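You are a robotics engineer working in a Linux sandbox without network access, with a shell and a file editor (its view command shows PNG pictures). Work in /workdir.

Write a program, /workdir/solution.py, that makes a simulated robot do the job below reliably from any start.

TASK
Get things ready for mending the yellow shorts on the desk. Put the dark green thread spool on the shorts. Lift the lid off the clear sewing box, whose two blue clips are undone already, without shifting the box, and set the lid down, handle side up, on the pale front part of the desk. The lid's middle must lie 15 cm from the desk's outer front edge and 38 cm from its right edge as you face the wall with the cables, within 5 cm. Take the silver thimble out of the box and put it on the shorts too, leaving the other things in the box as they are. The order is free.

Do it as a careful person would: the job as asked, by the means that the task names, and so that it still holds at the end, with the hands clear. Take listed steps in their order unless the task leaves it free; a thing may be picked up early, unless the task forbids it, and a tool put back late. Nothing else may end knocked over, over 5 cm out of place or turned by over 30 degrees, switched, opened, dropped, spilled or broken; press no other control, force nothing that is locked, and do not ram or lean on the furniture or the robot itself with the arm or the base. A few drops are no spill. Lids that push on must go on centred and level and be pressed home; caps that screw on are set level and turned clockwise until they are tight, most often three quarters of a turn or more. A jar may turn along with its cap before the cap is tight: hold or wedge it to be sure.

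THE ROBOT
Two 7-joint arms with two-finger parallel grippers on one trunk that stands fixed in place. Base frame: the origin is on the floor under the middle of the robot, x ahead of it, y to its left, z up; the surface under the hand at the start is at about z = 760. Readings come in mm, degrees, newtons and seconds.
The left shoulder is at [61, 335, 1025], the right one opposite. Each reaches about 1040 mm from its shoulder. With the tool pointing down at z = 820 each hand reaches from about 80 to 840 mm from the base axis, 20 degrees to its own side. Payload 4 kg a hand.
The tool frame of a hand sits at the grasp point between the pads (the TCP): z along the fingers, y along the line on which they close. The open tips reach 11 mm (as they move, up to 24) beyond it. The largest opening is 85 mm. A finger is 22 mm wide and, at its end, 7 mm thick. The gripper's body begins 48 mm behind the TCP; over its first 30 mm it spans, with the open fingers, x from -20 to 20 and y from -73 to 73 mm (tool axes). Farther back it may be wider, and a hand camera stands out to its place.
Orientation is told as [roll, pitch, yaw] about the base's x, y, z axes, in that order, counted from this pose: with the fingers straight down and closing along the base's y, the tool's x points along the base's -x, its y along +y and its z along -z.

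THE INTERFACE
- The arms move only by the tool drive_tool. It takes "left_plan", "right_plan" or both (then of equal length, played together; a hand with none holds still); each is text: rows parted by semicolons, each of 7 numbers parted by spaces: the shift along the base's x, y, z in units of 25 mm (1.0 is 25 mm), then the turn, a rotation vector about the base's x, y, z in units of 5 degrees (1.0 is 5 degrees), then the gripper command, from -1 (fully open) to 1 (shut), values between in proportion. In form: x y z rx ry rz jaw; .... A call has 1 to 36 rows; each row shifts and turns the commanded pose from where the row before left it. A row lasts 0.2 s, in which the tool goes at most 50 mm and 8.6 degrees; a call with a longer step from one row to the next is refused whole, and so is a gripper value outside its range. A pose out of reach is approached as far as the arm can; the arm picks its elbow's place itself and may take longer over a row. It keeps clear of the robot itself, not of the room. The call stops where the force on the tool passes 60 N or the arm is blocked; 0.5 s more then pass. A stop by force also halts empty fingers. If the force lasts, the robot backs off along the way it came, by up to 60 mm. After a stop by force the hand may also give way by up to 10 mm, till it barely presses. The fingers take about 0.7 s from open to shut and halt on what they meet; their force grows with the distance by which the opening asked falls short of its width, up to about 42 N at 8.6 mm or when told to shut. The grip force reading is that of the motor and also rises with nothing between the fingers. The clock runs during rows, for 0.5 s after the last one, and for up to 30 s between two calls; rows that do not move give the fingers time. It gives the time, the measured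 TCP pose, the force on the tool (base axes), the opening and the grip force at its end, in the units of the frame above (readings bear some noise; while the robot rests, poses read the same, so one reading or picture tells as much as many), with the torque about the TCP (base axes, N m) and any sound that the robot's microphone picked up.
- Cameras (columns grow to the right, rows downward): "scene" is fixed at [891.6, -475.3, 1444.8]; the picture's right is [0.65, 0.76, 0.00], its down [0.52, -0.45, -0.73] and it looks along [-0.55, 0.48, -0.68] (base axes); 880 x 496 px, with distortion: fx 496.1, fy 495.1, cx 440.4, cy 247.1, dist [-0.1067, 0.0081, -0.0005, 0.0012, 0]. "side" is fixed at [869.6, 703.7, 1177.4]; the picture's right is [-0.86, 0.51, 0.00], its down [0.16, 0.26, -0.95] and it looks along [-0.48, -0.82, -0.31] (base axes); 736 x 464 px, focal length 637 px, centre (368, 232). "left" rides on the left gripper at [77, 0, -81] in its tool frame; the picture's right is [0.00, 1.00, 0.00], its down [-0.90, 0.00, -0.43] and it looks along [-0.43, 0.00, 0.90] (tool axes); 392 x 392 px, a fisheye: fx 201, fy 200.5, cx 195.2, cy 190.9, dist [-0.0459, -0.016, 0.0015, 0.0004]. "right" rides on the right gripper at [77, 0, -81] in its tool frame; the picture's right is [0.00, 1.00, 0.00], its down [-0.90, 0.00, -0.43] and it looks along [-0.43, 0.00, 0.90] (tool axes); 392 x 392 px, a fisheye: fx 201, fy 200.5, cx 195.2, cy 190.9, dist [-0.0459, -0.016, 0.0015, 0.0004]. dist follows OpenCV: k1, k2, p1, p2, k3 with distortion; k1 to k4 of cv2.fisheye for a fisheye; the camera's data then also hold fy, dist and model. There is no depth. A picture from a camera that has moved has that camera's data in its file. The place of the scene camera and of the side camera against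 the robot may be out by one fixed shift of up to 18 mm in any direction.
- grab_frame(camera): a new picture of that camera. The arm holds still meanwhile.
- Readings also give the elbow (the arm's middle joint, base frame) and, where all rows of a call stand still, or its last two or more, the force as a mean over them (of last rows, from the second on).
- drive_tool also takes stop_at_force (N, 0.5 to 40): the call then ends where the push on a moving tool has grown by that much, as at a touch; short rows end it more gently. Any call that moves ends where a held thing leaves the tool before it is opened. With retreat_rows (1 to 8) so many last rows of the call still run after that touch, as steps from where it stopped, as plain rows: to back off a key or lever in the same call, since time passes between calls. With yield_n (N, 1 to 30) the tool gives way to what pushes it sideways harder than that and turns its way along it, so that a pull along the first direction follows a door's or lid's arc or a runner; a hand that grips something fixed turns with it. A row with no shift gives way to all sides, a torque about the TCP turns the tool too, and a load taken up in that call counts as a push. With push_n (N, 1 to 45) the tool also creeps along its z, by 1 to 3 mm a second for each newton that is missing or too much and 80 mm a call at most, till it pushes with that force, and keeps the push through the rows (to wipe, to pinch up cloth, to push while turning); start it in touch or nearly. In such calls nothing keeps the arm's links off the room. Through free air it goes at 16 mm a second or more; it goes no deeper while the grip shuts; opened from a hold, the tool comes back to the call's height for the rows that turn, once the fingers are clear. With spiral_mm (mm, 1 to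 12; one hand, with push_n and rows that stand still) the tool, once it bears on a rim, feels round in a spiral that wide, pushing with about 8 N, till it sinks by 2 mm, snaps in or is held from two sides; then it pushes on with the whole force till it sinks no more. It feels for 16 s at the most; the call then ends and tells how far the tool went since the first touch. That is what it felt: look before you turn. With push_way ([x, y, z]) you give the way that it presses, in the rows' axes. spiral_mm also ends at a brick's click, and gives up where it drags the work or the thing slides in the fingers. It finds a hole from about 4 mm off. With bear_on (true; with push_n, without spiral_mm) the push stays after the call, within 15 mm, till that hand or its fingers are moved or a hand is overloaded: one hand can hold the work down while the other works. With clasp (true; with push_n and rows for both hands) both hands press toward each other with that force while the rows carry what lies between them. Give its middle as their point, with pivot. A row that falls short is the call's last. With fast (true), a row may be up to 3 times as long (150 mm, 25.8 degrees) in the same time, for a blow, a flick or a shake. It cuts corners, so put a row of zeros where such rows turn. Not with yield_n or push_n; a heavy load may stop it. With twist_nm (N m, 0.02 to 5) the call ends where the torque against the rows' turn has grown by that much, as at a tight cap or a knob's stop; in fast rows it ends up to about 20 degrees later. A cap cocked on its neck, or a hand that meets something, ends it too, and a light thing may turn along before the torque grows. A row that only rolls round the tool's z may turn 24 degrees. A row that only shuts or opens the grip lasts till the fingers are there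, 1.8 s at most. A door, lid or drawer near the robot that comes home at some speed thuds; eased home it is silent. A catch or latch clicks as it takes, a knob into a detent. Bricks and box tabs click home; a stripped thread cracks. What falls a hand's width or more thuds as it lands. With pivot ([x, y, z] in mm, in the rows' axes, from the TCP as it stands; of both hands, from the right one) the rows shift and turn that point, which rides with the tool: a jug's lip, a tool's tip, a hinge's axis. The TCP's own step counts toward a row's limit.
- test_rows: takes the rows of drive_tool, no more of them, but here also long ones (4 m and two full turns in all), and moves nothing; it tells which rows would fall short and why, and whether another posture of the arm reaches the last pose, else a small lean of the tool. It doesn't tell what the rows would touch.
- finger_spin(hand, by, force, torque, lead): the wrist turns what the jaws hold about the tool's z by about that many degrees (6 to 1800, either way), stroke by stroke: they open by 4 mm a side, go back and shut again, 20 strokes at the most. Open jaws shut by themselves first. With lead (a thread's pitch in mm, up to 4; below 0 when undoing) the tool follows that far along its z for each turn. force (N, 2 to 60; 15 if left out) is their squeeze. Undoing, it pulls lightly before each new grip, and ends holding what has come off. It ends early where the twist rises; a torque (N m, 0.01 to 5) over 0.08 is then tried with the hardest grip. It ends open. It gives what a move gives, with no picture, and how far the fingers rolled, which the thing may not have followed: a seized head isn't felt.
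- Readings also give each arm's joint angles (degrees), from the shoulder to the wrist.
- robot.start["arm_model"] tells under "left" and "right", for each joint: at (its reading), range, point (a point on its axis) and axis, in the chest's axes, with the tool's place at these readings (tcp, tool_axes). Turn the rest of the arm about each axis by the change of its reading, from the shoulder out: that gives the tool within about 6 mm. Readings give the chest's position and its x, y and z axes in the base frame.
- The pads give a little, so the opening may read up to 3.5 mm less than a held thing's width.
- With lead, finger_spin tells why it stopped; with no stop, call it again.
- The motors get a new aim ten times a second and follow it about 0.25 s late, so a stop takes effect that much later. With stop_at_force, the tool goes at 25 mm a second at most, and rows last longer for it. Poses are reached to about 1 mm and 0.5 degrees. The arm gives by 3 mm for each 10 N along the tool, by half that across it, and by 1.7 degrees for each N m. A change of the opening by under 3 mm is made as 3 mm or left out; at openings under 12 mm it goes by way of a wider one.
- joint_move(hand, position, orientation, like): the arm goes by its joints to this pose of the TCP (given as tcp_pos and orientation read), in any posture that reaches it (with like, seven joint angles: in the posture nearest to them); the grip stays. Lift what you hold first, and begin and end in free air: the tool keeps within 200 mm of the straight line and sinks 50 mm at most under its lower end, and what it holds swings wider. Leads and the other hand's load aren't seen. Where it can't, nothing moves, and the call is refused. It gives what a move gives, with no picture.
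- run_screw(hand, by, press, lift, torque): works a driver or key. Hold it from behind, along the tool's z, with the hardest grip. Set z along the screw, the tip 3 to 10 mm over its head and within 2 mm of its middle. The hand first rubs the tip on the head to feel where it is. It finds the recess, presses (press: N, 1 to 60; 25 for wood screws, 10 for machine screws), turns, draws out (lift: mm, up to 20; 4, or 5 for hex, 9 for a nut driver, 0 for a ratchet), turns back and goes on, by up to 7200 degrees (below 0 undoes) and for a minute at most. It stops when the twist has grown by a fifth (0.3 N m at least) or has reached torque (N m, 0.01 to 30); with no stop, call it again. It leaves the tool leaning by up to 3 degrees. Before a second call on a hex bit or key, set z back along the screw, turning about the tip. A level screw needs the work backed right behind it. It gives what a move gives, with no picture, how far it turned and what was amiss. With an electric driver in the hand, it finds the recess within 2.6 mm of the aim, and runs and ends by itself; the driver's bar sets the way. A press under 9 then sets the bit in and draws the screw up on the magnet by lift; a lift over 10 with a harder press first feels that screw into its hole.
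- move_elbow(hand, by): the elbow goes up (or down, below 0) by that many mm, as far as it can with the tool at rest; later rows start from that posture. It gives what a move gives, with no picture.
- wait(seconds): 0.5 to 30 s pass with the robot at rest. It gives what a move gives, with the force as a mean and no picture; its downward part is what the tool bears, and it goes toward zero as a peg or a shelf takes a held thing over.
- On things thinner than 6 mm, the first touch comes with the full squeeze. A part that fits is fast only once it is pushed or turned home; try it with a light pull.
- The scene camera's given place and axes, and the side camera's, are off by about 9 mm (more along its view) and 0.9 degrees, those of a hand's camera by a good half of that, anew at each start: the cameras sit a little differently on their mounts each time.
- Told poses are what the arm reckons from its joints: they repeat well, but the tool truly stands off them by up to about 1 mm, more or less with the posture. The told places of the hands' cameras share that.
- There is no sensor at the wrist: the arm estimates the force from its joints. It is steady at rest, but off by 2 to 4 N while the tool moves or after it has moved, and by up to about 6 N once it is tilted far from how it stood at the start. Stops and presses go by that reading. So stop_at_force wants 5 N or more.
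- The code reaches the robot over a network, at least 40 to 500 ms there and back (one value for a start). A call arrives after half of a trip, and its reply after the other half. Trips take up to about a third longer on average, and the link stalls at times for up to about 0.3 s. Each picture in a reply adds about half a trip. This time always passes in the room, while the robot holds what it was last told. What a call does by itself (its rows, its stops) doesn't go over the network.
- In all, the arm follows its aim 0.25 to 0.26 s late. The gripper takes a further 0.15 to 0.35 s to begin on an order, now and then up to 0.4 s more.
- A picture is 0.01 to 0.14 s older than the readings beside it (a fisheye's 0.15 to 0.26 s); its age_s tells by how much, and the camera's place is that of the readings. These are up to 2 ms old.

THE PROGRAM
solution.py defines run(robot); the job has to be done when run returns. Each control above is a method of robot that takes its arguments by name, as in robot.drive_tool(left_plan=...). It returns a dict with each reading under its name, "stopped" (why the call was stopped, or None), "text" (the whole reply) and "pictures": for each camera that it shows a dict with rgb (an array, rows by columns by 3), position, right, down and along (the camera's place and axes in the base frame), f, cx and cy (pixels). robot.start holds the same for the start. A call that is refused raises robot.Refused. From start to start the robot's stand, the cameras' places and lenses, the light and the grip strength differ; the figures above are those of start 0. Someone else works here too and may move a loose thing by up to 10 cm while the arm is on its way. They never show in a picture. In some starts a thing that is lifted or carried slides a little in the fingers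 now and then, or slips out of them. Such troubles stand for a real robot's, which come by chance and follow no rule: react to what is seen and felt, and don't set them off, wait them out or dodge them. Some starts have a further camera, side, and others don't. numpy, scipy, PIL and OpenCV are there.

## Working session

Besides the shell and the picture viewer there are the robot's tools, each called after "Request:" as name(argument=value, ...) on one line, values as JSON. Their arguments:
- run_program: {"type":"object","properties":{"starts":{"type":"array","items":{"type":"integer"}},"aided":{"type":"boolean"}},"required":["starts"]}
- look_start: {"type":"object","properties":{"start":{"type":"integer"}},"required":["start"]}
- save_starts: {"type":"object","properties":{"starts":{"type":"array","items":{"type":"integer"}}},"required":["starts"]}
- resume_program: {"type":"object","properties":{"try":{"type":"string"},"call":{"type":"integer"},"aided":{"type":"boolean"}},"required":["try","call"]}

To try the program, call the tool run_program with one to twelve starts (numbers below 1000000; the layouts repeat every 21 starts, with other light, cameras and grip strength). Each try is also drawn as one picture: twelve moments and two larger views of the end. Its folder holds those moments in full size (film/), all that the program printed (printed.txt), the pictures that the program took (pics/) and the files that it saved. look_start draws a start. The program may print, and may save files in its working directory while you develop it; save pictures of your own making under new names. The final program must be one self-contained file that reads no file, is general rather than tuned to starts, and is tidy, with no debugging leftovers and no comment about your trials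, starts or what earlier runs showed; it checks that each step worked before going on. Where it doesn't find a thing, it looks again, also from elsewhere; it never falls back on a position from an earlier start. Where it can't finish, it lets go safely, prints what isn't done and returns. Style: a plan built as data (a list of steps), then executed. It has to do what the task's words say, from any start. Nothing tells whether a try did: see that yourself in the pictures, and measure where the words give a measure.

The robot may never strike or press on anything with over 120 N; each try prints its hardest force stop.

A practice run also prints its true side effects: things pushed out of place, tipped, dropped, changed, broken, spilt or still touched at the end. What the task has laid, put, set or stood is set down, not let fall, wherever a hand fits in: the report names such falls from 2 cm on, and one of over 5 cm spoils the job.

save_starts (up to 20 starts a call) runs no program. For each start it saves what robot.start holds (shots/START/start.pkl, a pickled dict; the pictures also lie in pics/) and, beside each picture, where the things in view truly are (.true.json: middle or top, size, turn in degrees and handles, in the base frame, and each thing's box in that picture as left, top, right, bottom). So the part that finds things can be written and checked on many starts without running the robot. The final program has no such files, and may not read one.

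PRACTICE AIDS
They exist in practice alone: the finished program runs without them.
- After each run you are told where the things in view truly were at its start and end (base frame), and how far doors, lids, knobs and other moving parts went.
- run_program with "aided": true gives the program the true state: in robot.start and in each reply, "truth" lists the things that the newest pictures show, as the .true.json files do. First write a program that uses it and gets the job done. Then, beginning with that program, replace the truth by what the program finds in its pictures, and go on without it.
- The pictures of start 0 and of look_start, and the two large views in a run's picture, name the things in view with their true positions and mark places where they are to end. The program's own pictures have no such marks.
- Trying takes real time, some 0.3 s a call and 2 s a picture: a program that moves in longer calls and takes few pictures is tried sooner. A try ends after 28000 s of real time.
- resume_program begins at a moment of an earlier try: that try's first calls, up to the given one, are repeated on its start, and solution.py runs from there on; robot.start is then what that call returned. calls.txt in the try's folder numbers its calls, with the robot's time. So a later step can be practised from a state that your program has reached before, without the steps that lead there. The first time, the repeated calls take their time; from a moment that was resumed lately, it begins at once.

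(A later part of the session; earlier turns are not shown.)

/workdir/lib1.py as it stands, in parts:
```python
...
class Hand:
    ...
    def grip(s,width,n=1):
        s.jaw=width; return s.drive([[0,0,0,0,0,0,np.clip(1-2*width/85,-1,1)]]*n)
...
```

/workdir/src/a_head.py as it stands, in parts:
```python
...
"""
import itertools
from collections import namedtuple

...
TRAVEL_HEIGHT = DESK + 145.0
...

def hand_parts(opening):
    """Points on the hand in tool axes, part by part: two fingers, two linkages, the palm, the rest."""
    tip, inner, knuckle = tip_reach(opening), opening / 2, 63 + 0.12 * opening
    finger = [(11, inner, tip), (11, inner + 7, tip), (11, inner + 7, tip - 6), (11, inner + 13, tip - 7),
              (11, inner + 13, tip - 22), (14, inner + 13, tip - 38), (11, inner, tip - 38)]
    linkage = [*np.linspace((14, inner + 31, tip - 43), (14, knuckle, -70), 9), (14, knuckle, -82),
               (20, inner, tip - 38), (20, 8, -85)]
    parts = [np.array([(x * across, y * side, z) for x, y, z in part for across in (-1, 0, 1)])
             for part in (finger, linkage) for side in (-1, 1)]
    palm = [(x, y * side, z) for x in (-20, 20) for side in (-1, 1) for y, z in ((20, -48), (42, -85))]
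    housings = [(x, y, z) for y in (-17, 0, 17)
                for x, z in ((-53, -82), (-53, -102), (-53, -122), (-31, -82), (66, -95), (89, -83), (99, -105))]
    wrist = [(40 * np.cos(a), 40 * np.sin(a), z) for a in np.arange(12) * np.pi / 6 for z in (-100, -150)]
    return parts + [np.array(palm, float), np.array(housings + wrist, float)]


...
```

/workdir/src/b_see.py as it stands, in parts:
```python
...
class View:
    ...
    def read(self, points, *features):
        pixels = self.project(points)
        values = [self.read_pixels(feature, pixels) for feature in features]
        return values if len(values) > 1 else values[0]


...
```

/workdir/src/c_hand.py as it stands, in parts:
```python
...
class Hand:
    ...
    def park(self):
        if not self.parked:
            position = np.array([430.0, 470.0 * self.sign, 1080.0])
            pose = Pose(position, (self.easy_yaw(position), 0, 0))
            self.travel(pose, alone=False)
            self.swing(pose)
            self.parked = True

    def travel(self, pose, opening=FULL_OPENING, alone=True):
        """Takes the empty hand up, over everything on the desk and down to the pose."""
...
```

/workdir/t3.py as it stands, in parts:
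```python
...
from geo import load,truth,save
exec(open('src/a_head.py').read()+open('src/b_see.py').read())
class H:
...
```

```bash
    """Finds the handle's pose; the lid may be on the box, on the desk, or leaning between them."""
    spot_lid(job, np.linspace(HANDLE_ON_DESK, HANDLE_ON_BOX, 5))
    fit = fit_outlines(job.look_round(job.lid, 200, (-55, 55)), [(HANDLE, job.lid)], ANY_WAY, slacks=(22, 12, 8, 5, 4))
    if fit.matched.min() < 0.7:
        raise Trouble("the lid's handle cannot be made out")
    job.lid = fit.poses[0]
    if np.abs(job.lid[4:]).max() < 5:
        job.lid[4:] = 0


def see_box(job, views):
    """Fits the rim anew; if the box is not where it was, that is tried from places round about."""
    shifts = sorted(itertools.product(range(-100, 101, 25), repeat=2), key=lambda shift: np.hypot(*shift))
    for shift in shifts:
        fit = fit_outlines(views, [(RIM, job.box + (*shift, 0, 0, 0, 0))])
        if fit.matched.mean() > 0.5:
            job.box = fit.poses[0]
            return
    raise Trouble("the box's rim cannot be made out")


def thimble_in_box(job):
    views = job.look_round(at_height(job.box, DESK + BOX_FLOOR), 245)
    see_box(job, views)
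    patch = Patch(job.box, BOX_INSIDE + 20, 1.0, job.box[3])
    on_floor = (np.abs(seen_from_box(patch.points(DESK), job.box)[..., :2]) < BOX_INSIDE - 6).all(-1)
    return *find_thimble(views, patch, on_floor), views


def thimble_near(job, point, reach):
    views = job.look_round(at_height(point, DESK), 245)
    return *find_thimble(views, Patch(point, (reach, reach), 1.0)), views


def see_thimble(job):
    """Looks where the thimble was last, in the box, and then all round the way between them."""
    last = job.thimble
    looks = [lambda: thimble_in_box(job)]
    if last is not None:
        looks.insert(int(is_in_box(last, job.box)), lambda: thimble_near(job, last, 90))
        looks += [lambda shift=shift: thimble_near(job, last + (*shift, 0), 110)
                  for shift in ((90, 0), (0, -150), (0, 150), (-130, 0), (220, 0))]
    for look in looks:
        match, centre, views = look()
        if match > 0.55:
            job.thimble = at_height(centre, floor_at(job, at_height(centre, DESK)))
            job.clutter = find_clutter(views, job.thimble)
            return
    raise Trouble("the thimble cannot be found")


def floor_at(job, point):
    if is_in_box(point, job.box):
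        return DESK + BOX_FLOOR
    return DESK + CLOTH if job.shorts and lies_on(job.shorts, point, 0) else DESK


# ---------------------------------------------------------------------------------------- choosing grasps

Choice = namedtuple("Choice", "hand pose grip cost")


def pose_round(centre, floor, angles, grip):
    """The pose that has the centre between the finger tips, as deep as the floor allows."""
    axes = attitude(*angles)
    corner = 11 * abs(axes[2, 0]) + (grip.wide / 2 + 7) * abs(axes[2, 1])
    depth = min((centre[2] - floor - 2.5 - corner) / -axes[2, 2], 6.0)
    return Pose(centre - axes[:, 2] * (tip_reach(grip.width) - depth), angles)


def room_for(job, pose, parts, clutter=None):
    """The least gap between the hand and the box, the things round the thimble, or low things on the desk."""
    points = np.vstack(parts) @ pose.axes.T + pose.position
    gaps = [(parts[-1] @ pose.axes[2]).min() + pose.position[2] - DESK - 20]
    if job.box is not None:
        gaps.append(gap_to_box(points, job.box, is_in_box(pose.position, job.box)))
    if clutter:
        gaps.append(clutter.patch.sample(clutter.gap, points[points[:, 2] < DESK + 30], 99).min(initial=99))
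    return min(gaps)


def choose(job, choices, clutter=None):
    """The choice that is easiest for the arm and leaves the hand the most room."""
    parts, best, least = {}, None, np.inf
    for choice in choices:
        cost = choice.cost + choice.hand.strain(choice.pose)
        if cost < least:
            room = room_for(job, choice.pose, parts.setdefault(choice.grip, hand_parts(choice.grip.wide)), clutter)
            cost += 8 * max(0, 9 - room)
            if room > 1.5 and cost < least:
                best, least = choice, cost
    if best is None:
        raise Trouble("no hand can get there")
    return best


def spool_grasps(job):
    centre, heading = job.spool
    floor = floor_at(job, centre)
    for hand, (grip, across, extra), flip, skew, lean in itertools.product(
            job.hands, ((SPOOL_BY_ENDS, 0, 0), (SPOOL_BY_SIDES, 90, 8)), (0, 180), (0, -10, 10), range(0, 56, 5)):
        pose = pose_round(at_height(centre, floor + SPOOL_RADIUS), floor, (heading + across + flip + skew, lean, 0), grip)
        yield Choice(hand, pose, grip, extra + abs(skew) * 1.5 + lean / 3)


def thimble_grasps(job):
    centre = job.thimble + THIMBLE_HEIGHT / 2 * UP
    for hand, (grip, extra), turn, lean, roll in itertools.product(
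            job.hands, ((THIMBLE_WIDELY, 0), (THIMBLE_NARROWLY, 10)), range(-108, 109, 6), range(0, 46, 5), (0, -6, 6)):
        pose = pose_round(centre, job.thimble[2], (hand.easy_yaw(centre) + turn, lean, roll), grip)
        yield Choice(hand, pose, grip, extra + abs(roll) + lean / 3)


def put_on_shorts(job, hand, foot, middle, spot):
    """Sets the held thing down with its foot on the spot, as upright as it was taken."""
    grip, held = hand.grip, hand.pose
    offset = held.axes.T @ (middle - held.position)
    leans = range(0, 56, 5) if grip is SPOOL_BY_ENDS else [held.angles[1]]
    choices = []
    for turn, lean in itertools.product(range(-90, 91, 10), leans):
        angles = (hand.easy_yaw(spot) + turn, lean, held.angles[2])
        pose = Pose(spot + middle - foot - attitude(*angles) @ offset, angles)
        choices.append(Choice(hand, pose, grip, lean / 3 + abs(wrapped(angles[0] - held.angles[0])) / 6))
    pose = choose(job, choices).pose

    level = max(held.position[2], pose.position[2]) + 36
    way = [held.at_least(level).toward(pose.at_least(level), share) for share in np.linspace(0, 1, 30)]
    if job.box is not None and min(room_for(job, point, hand_parts(grip.width)) for point in way) < 15:
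        level = TRAVEL_HEIGHT - 8
    hand.set_down(pose, level, margin=25)


# ---------------------------------------------------------------------------------------- the steps

def hands_are_clear(job):
    return all(hand.parked for hand in job.hands)


def park_hands(job):
    for hand in sorted(job.hands, key=lambda hand: -hand.sign * hand.pose.position[1]):
        hand.park()


def cameras_are_calibrated(job):
    return all(hand.mount.any() for hand in job.hands)


def calibrate_cameras(job):
    """Finds how each hand's camera sits on its mount, from views of the handle and the rim of the box."""
    spot_lid(job, [HANDLE_ON_BOX])
    for hand in job.hands:
        if not hand.mount.any():
            views = job.look_round(job.lid, 220, hand=hand)
            handle = fit_outlines(views, [(HANDLE, job.lid)], mount=hand.mount, slacks=(22, 12, 8))
            rim = np.r_[at_height(handle.poses[0], DESK + RIM_HEIGHT), handle.poses[0][3:]]
            fit = fit_outlines(views, [(HANDLE, handle.poses[0]), (RIM, rim)], mount=handle.mount)
            if fit.matched[0].min() < 0.7 or fit.matched[1].mean() < 0.4:
                raise Trouble("the views of the box do not agree")
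            hand.mount, (job.lid, job.box) = fit.mount, fit.poses


def desk_is_measured(job):
    return job.desk is not None


def measure_desk(job):
    """Takes views of the desk's front right part till two of them agree on its corner."""
    found = []
    for point, turn in (((420, -370), 80), ((450, -330), 0), ((400, -300), -80), ((350, -250), 40), ((500, -450), -40)):
        view = job.look_at(at_height(point, DESK), 430, turn, job.right)
        desk = view and find_desk(view)
        if desk:
            for other in found:
                if apart(desk.corner, other.corner) < 15:
                    job.desk = Desk((desk.corner + other.corner) / 2, (desk.heading + other.heading) / 2)
                    return
            found.append(desk)
    raise Trouble("the desk's edges cannot be made out")


def spool_is_on_shorts(job):
    see_shorts(job)
    see_spool(job)
    return lies_on(job.shorts, job.spool.centre, 25)


def move_spool(job):
    grasp = choose(job, spool_grasps(job))
    hand = grasp.hand
    hand.travel(grasp.pose.at_least(TRAVEL_HEIGHT), grasp.grip.wide)
    for height in (45, 0):
        before, seen = job.spool, find_spool(hand.look(), job.spool.centre, 160)
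        job.spool = seen or before
        if not seen or apart(seen.centre, before.centre) > 15 or abs(wrapped(seen.heading - before.heading, 180)) > 15:
            raise Trouble("the spool is no longer where it was")
        grasp = choose(job, (choice for choice in spool_grasps(job) if choice.hand is hand and choice.grip is grasp.grip
                             and abs(wrapped(choice.pose.angles[0] - grasp.pose.angles[0])) < 30))
        hand.move(grasp.pose.raised(max(height, 30)), step=20)
    if hand.feel_down(grasp.pose) and hand.pose.position[2] > grasp.pose.position[2] + 5:
        raise Trouble("the fingers came down on something")
    foot = at_height(job.spool.centre, floor_at(job, job.spool.centre))
    spot = free_spot(job.shorts, 36, job.shorts.middle - (0, 45 * -hand.sign, 0), job.thimble)
    hand.take(grasp.grip)
    try:
        put_on_shorts(job, hand, foot, foot + SPOOL_RADIUS * UP, spot)
    finally:
        job.spool = job.spool._replace(centre=at_height(hand.pose.position, DESK))


def lid_goal(job):
    if job.desk is None:
        raise Trouble("the desk has not been measured")
    return at_height(job.desk.corner, DESK) + turned(job.desk.heading) @ (LID_FROM_FRONT, LID_FROM_RIGHT, 0)


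def lid_is_in_place(job):
    see_lid(job)
    return abs(job.lid[2] - HANDLE_ON_DESK) < 8 and apart(job.lid, lid_goal(job)) < LID_TOLERANCE - 12


def place_for_lid(job):
    """The lid's goal, or the nearest place to it that is clear of the box."""
    goal = lid_goal(job)
    corners = rim_line(LID_HALF) @ turned(job.desk.heading).T
    away = at_height(goal - job.box[:3], 0) / apart(goal, job.box)
    for shift in range(0, 33, 4):
        if gap_to_box(corners + goal + shift * away, job.box, inside=False) > 12:
            break
    return goal + shift * away


def handle_pose(lid, flip):
    """The pose with the finger tips on the lid's face, on either side of the middle of the handle."""
    position = placed(np.array([0, HANDLE_REACH, tip_reach(LID_BY_HANDLE.wide) - HANDLE_OVER_FACE]), lid)
    spin = Rotation.from_euler("ZYX", lid[3:], degrees=True) * Rotation.from_euler("z", flip, degrees=True)
    return Pose(position, spin.as_euler("ZYX", degrees=True))


def move_lid(job):
    goal = np.r_[at_height(place_for_lid(job), HANDLE_ON_DESK), job.desk.heading, 0, 0]
    goal[3] += 180 * round((job.lid[3] - goal[3]) / 180)
    cost, hand, flip = min(((hand.strain(handle_pose(job.lid, flip)) + hand.strain(handle_pose(goal, flip)), hand, flip)
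                            for hand in job.hands for flip in (0, 180)), key=lambda option: option[0])
    if np.isinf(cost):
        raise Trouble("no hand can carry the lid from there")

    hand.travel(handle_pose(job.lid, flip).raised(50), LID_BY_HANDLE.wide)
    for height in (16, 8):
        fit = fit_outlines([hand.look()], [(HANDLE, job.lid)], slacks=(8, 5, 4))
        if fit.matched.min() < 0.35 or apart(fit.poses[0], job.lid) > 6:
            raise Trouble("the lid is no longer where it was")
        job.lid = fit.poses[0]
        hand.move(handle_pose(job.lid, flip).raised(height), step=15)
    grasp = handle_pose(job.lid, flip)
    if not hand.feel_down(grasp.raised(-6), step=2) or hand.pose.position[2] > grasp.position[2] + 5:
        raise Trouble("the finger tips did not meet the lid where they should")
    hand.move(hand.pose.raised(1.2))
    hand.take(LID_BY_HANDLE)

    try:
        level = max(hand.pose.position[2], handle_pose(goal, flip).position[2] + LID_SEAT) + 30
        hand.move(hand.pose.at_least(level), step=6)
        gripped = hand.pose.position + hand.pose.axes[:, 2] * (tip_reach(LID_BY_HANDLE.width) - HANDLE_OVER_FACE)
        sag = max(0.0, handle_sag(hand.look(), gripped, job.lid[3]))
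        hand.set_down(handle_pose(goal, flip).raised(-2), level + sag, margin=18 + sag)
    finally:
        job.lid[:3] = at_height(hand.pose.position - turned(job.lid[3]) @ (0, HANDLE_REACH, 0), HANDLE_ON_DESK)


def thimble_is_on_shorts(job):
    if job.box is None or apart(job.lid, job.box) < 150:
        raise Trouble("the box is not open")
    see_shorts(job)
    see_thimble(job)
    return lies_on(job.shorts, job.thimble, 15)


def move_thimble(job):
    hand, pose, grip, _ = choose(job, thimble_grasps(job), job.clutter)
    spot = free_spot(job.shorts, 22, job.shorts.middle + (0, 40, 0), job.spool and job.spool.centre)
    hand.travel(pose.at_least(TRAVEL_HEIGHT), grip.wide)
    hand.move(pose.raised(40), step=15)
    if not mean_seen(glints(hand.look(), Patch(job.thimble, (8, 8), 1.0)).ravel(), 0, least=60) > 0.25:
        raise Trouble("the thimble is no longer where it was")
    if hand.feel_down(pose) and hand.pose.position[2] > pose.position[2] + 5:
        raise Trouble("the fingers came down on something")
    hand.take(grip)
    try:
        put_on_shorts(job, hand, job.thimble, job.thimble + THIMBLE_HEIGHT / 2 * UP, spot)
    finally:
        job.thimble = at_height(hand.pose.position, DESK)


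# ---------------------------------------------------------------------------------------- the plan

Step = namedtuple("Step", "aim holds work")
TRIES = 5

HANDS_CLEAR = Step("the hands are clear", hands_are_clear, park_hands)
THE_JOB = [
    Step("the green spool lies on the shorts", spool_is_on_shorts, move_spool),
    Step("the lid lies at its place on the desk", lid_is_in_place, move_lid),
    Step("the thimble is on the shorts", thimble_is_on_shorts, move_thimble),
]
PLAN = [
    HANDS_CLEAR,
    Step("the hands' cameras are calibrated", cameras_are_calibrated, calibrate_cameras),
    Step("the desk is measured", desk_is_measured, measure_desk),
    *THE_JOB,
    *THE_JOB,       # once more, as each part still has to hold at the end
    HANDS_CLEAR,
]


def carry_out(job, step):
    """Checks and works in turn till the step's aim is seen to hold."""
    for tries_left in range(TRIES, -1, -1):
        try:
            for hand in job.hands:
                hand.let_go()
            if step.holds(job):
                return True
            if tries_left:
                step.work(job)
        except Trouble as trouble:
            print(f"While seeing to it that {step.aim}: {trouble}.")
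    return False


def run(robot):
    job = Job(robot)
    outcomes = {step.aim: carry_out(job, step) for step in PLAN}
    for aim, holds in outcomes.items():
        print(f"{'Done' if holds else 'NOT done'}: {aim}.")
EOF
python3 - <<'EOF'
b=open('/workdir/src/b_see.py').read()
b=b.replace("pixels = self.project(part @ hand.axes.T + hand.at)","pixels = self.project(part @ hand.pose.axes.T + hand.pose.position)")
open('/workdir/src/b_see.py','w').write(b)
EOF
cat > devtail.py <<'EOF'


# ======== development logging (not part of the final program) ========
import pickle as _pickle, time as _time, builtins as _b
np.set_printoptions(suppress=True, precision=1, linewidth=250)
_FH = open('log.txt', 'w'); _PICS = []; _STATE = {}
def _log(*a): _b.print(*a, file=_FH, flush=True)
def print(*a): _log('>>>', *a); _b.print(*a)
def _short(v):
    if isinstance(v, Fit): return 'Fit(%s mount=%s matched=%s)' % (v.poses.round(1).tolist(), None if v.mount is None else v.mount.round(2).tolist(), (v.matched * 100).astype(int).tolist())
    if isinstance(v, Shorts): return 'Shorts(%s)' % v.middle
    if isinstance(v, Choice): return 'Choice(%s %s %s %s)' % (v.hand.side, v.pose.position, np.array(v.pose.angles, float), v.grip.wide)
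    if isinstance(v, Clutter): return 'Clutter'
    return repr(v).replace('array', '').replace('np.float64', '')[:200]
def _wrap(name):
    f = globals()[name]
    def g(*a, **k):
        t = _time.process_time(); r = f(*a, **k); _log('      %s -> %s  (%.1fs)' % (name, _short(r), _time.process_time() - t)); return r
    globals()[name] = g
for _n in 'find_desk find_shorts find_spool find_handle handle_sag fit_outlines find_thimble free_spot choose'.split(): _wrap(_n)
def _truth(r):
    out = []
    for t in r.get('truth') or []:
        n = t['name']
        if n in ('sewing box', 'sewing box lid', 'thimble', 'pair of shorts', 'sewing box handle') or (n == 'thread spool' and t['size'][0] > 22):
            s = '%s %s' % (n.split()[-1], [round(x) for x in t['centre']]) + (' now%s' % t['now'] if 'now' in t else '') + (' y%d t%d' % (t['yaw'], t['tilt']) if 'tilt' in t else '')
            if _STATE.get(n) != s: out.append(s)
            _STATE[n] = s
    return '; '.join(out)
class _Proxy:
    def __init__(s, robot): s.r = robot; s.start = robot.start; s.Refused = robot.Refused; s.n = 0
    def __getattr__(s, name):
        def call(**k):
            s.n += 1
            try: r = getattr(s.r, name)(**k)
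            except s.Refused as e: _log('%3d %s REFUSED %s' % (s.n, name, str(e)[:300])); raise
            if name == 'grab_frame':
                h = {x.side: x for x in _STATE['job'].hands}.get(k['camera'])
                _PICS.append((s.n, k['camera'], r['pictures'][k['camera']], r.get('truth'), h and h.pose.position, h and h.pose.axes, h and h.width, h and h.mount.copy()))
                _log('%3d look %s   %s' % (s.n, k['camera'], _truth(r)))
            else:
                side = k.get('hand') or ('left' if 'left_plan' in k else 'right')
                extra = [x + ':' + str(r[x]) for x in r if ('sound' in x or 'heard' in x) and r[x]]
                _log('%3d %s %s t%.0f %s %s w%.1f g%.0f F%s J%s %s %s %s' % (s.n, name[:5] + ('!' if 'stop_at_force' in k else ''), side[0], r['time'], np.array(r[side + '_tcp_pos']), np.array(r[side + '_orientation'][::-1]).round().astype(int), r[side + '_width'], r[side + '_grasp_force'], np.array(r[side + '_wrist_force']), np.round(r[side + '_joint angles']).astype(int), (r['stopped'] or '')[:110], ' '.join(extra), _truth(r)))
            return r
        return call
_Job = Job
def Job(robot):
    _STATE['job'] = _Job(robot); return _STATE['job']
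_carry = carry_out
def carry_out(job, step):
    _log('=====', step.aim); return _carry(job, step)
_run = run
def run(robot):
    _log('start', _truth(robot.start), [np.round(robot.start[s + '_joint angles']).astype(int) for s in ('left', 'right')])
    try: _run(_Proxy(robot))
    except Exception:
        import traceback; _log(traceback.format_exc()); raise
    finally: _pickle.dump(_PICS, open('log.pkl', 'wb'))
EOF
cat > build.sh <<'EOF'
#!/bin/bash
# build.sh [extra files to append]
cd /workdir; cat src/*.py "$@" > solution.py; python3 -c "import ast;ast.parse(open('solution.py').read())"; wc -l solution.py
EOF
chmod +x build.sh; ./build.sh devtail.py; python3 -m pyflakes src/../solution.py 2>&1 | head; python3 -c "
from geo import load
print(list(load(0)['pictures']))"
```

```text
1141 solution.py
python3.13: No module named pyflakes
['scene', 'right', 'left', 'side']
```

```bash
cd /workdir && python3 - <<'EOF'
def sub(f,a,b):
    s=open(f).read(); assert s.count(a)==1,(f,a,s.count(a)); open(f,'w').write(s.replace(a,b))
sub('src/a_head.py','import itertools\n','import functools\nimport itertools\n')
sub('src/a_head.py','def hand_parts','@functools.cache\ndef hand_parts')
sub('src/d_job.py','    parts, best, least = {}, None, np.inf\n','    best, least = None, np.inf\n')
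sub('src/d_job.py','parts.setdefault(choice.grip, hand_parts(choice.grip.wide))','hand_parts(choice.grip.wide)')
sub('src/c_hand.py','''            self.travel(pose, alone=False)
''','''            if self.pose.position[2] < TRAVEL_HEIGHT + 55:
                self.travel(pose, alone=False)
''')
EOF
cat > ed.py <<'EOF'
def sub(f,a,b):
    f='/workdir/src/'+{'a':'a_head','b':'b_see','c':'c_hand','d':'d_job'}[f]+'.py'
    s=open(f).read(); assert s.count(a)==1,(f,a,s.count(a)); open(f,'w').write(s.replace(a,b))
EOF
./build.sh devtail.py
```

```text
1144 solution.py
```

Request:
run_program(starts=[3,1], aided=true)

```text
start 3: the program ran to its end; ended at 354 s after 185 calls; force stops 0; side effects: none; picture: runs/009_start3/film.png
truly, at the start (base frame, mm): thread spool middle [853.0, -18.0, 772.0], turned -16.0 degrees; pair of shorts middle [717.0, 154.0, 766.0], its own corners [[639.0, 287.0, 761.0], [625.0, 291.0, 761.0], [655.0, -71.0, 762.0], [605.0, 52.0, 762.0]], 56% lying open; sewing box lid middle [470.0, 250.0, 847.0], turned 0.0 degrees; desk top top [748.0, 174.0, 760.0], turned -90.0 degrees; thimble middle [518.0, 180.0, 775.0], turned 0.0 degrees; sewing box handle middle [470.0, 278.0, 853.0], turned to -0.0 degrees (shut 0.0, open 180.0); sewing box front latch middle [470.0, 393.0, 823.0], turned to 100.0 degrees (shut 0.0, open 100.0); thread spool middle [500.0, 316.0, 773.0], turned 0.0 degrees; thread spool middle [528.0, 316.0, 773.0], turned 0.0 degrees; thread spool middle [472.0, 316.0, 773.0], turned 0.0 degrees; sewing box middle [470.0, 250.0, 802.0], turned 0.0 degrees; thread spool middle [444.0, 316.0, 773.0], turned 0.0 degrees; thread spool middle [416.0, 316.0, 773.0], turned 0.0 degrees; sewing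 box rear latch middle [470.0, 107.0, 823.0], turned to 100.0 degrees (shut 0.0, open 100.0); marking chalk middle [509.0, 244.0, 767.0], turned 20.0 degrees; wrist strap middle [626.0, -230.0, 762.0]
truly, at the end (base frame, mm): thread spool middle [713.0, 197.0, 777.0], turned 162.0 degrees; pair of shorts middle [717.0, 154.0, 765.0], its own corners [[639.0, 287.0, 761.0], [625.0, 291.0, 762.0], [655.0, -71.0, 762.0], [605.0, 52.0, 762.0]], 56% lying open; sewing box lid middle [443.0, -70.0, 770.0], turned 1.0 degrees; desk top top [748.0, 174.0, 760.0], turned -90.0 degrees; thimble middle [712.0, 112.0, 776.0], turned 19.0 degrees; sewing box front latch middle [470.0, 393.0, 823.0], turned to 100.0 degrees (shut 0.0, open 100.0); thread spool middle [444.0, 316.0, 773.0], turned 0.0 degrees; thread spool middle [416.0, 316.0, 773.0], turned 0.0 degrees; thread spool middle [472.0, 316.0, 773.0], turned 0.0 degrees; thread spool middle [500.0, 316.0, 773.0], turned 0.0 degrees; thread spool middle [528.0, 316.0, 773.0], turned 0.0 degrees; sewing box middle [470.0, 250.0, 802.0], turned 0.0 degrees; marking chalk middle [509.0, 244.0, 767.0], turned 20.0 degrees; needle case lid middle [445.0, 195.0, 778.0], turned 0.0 degrees; needle case middle [445.0, 195.0, 770.0], turned 0.0 degrees; wrist strap middle [626.0, -230.0, 762.0]
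truly, parts that move: sewing box handle turns from 0 (shut) to 180 (open) degrees: -0 at the start, -0 to 0.2 on the way, -0 at the end; sewing box front latch turns from 0 (shut) to 100 (open) degrees: 100 at the start, 100 to 100 on the way, 100 at the end; sewing box rear latch turns from 0 (shut) to 100 (open) degrees: 100 at the start, 100 to 100 on the way, 100 at the end; adapter switch slides from 0 (shut) to 2 (open) mm: -0 at the start, -0 to -0 on the way, -0 at the end
While seeing to it that the lid lies at its place on the desk: the lid is no longer where it was.
While seeing to it that the lid lies at its place on the desk: the lid is no longer where it was.
While seeing to it that the lid lies at its place on the desk: the lid is no longer where it was.
While seeing to it that the lid lies at its place on the desk: the lid is no longer where it was.
While seeing to it that the lid lies at its place on the desk: the lid is no longer where it was.
While seeing to it that the thimble is on the shorts: the box is not open.
While seeing to it that the thimble is on the shorts: the box is not open.
While seeing to it that the thimble is on the shorts: the box is not open.
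While seeing to it that the thimble is on the shorts: the box is not open.
While seeing to it that the thimble is on the shorts: the box is not open.
While seeing to it that the thimble is on the shorts: the box is not open.
While seeing to it that the lid lies at its place on the desk: the lid is no longer where it was.
Done: the hands are clear.
Done: the hands' cameras are calibrated.
Done: the desk is measured.
Done: the green spool lies on the shorts.
Done: the lid lies at its place on the desk.
Done: the thimble is on the shorts.

start 1: the program ran to its end; ended at 319 s after 159 calls; force stops 0; side effects: none; picture: runs/009_start1/film.png
truly, at the start (base frame, mm): thread spool middle [903.0, -68.0, 772.0], turned -16.0 degrees; pair of shorts middle [767.0, 104.0, 766.0], its own corners [[689.0, 237.0, 761.0], [675.0, 241.0, 761.0], [705.0, -121.0, 762.0], [655.0, 2.0, 762.0]], 56% lying open; sewing box lid middle [520.0, 200.0, 847.0], turned 0.0 degrees; desk top top [798.0, 124.0, 760.0], turned -90.0 degrees; thimble middle [568.0, 130.0, 775.0], turned 0.0 degrees; sewing box handle middle [520.0, 228.0, 853.0], turned to -0.0 degrees (shut 0.0, open 180.0); sewing box front latch middle [520.0, 343.0, 823.0], turned to 100.0 degrees (shut 0.0, open 100.0); thread spool middle [466.0, 266.0, 773.0], turned 0.0 degrees; sewing box middle [520.0, 200.0, 802.0], turned 0.0 degrees; thread spool middle [494.0, 266.0, 773.0], turned 0.0 degrees; sewing box rear latch middle [520.0, 57.0, 823.0], turned to 100.0 degrees (shut 0.0, open 100.0); needle case lid middle [495.0, 145.0, 778.0], turned 0.0 degrees; thread spool middle [522.0, 266.0, 773.0], turned 0.0 degrees; needle case middle [495.0, 145.0, 770.0], turned 0.0 degrees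; thread spool middle [550.0, 266.0, 773.0], turned 0.0 degrees; marking chalk middle [559.0, 194.0, 767.0], turned 20.0 degrees
truly, at the end (base frame, mm): thread spool middle [763.0, 144.0, 776.0], turned 160.0 degrees; pair of shorts middle [767.0, 104.0, 765.0], its own corners [[689.0, 237.0, 761.0], [675.0, 241.0, 762.0], [706.0, -121.0, 762.0], [655.0, 2.0, 762.0]], 56% lying open; sewing box lid middle [490.0, -116.0, 770.0], turned 4.0 degrees; desk top top [798.0, 124.0, 760.0], turned -90.0 degrees; thimble middle [765.0, 61.0, 776.0], turned 13.0 degrees; sewing box front latch middle [522.0, 344.0, 823.0], turned to 100.0 degrees (shut 0.0, open 100.0); thread spool middle [464.0, 269.0, 774.0], turned -2.0 degrees; thread spool middle [492.0, 268.0, 774.0], turned -2.0 degrees; thread spool middle [520.0, 267.0, 774.0], turned -2.0 degrees; thread spool middle [548.0, 266.0, 774.0], turned -2.0 degrees; thread spool middle [576.0, 265.0, 774.0], turned -2.0 degrees; sewing box middle [516.0, 201.0, 802.0], turned -2.0 degrees; marking chalk middle [555.0, 194.0, 767.0], turned 18.0 degrees; wrist strap middle [676.0, -280.0, 762.0]; needle case lid middle [490.0, 146.0, 778.0], turned -2.0 degrees
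truly, parts that move: sewing box handle turns from 0 (shut) to 180 (open) degrees: -0 at the start, -0 to 0.2 on the way, -0 at the end; sewing box front latch turns from 0 (shut) to 100 (open) degrees: 100 at the start, 100 to 100 on the way, 100 at the end; sewing box rear latch turns from 0 (shut) to 100 (open) degrees: 100 at the start, 100 to 100 on the way, 100 at the end; adapter switch slides from 0 (shut) to 2 (open) mm: -0 at the start, -0 to -0 on the way, -0 at the end
While seeing to it that the lid lies at its place on the desk: the lid is no longer where it was.
While seeing to it that the lid lies at its place on the desk: the lid is no longer where it was.
While seeing to it that the lid lies at its place on the desk: the lid is no longer where it was.
Done: the hands are clear.
Done: the hands' cameras are calibrated.
Done: the desk is measured.
Done: the green spool lies on the shorts.
Done: the lid lies at its place on the desk.
Done: the thimble is on the shorts.
```

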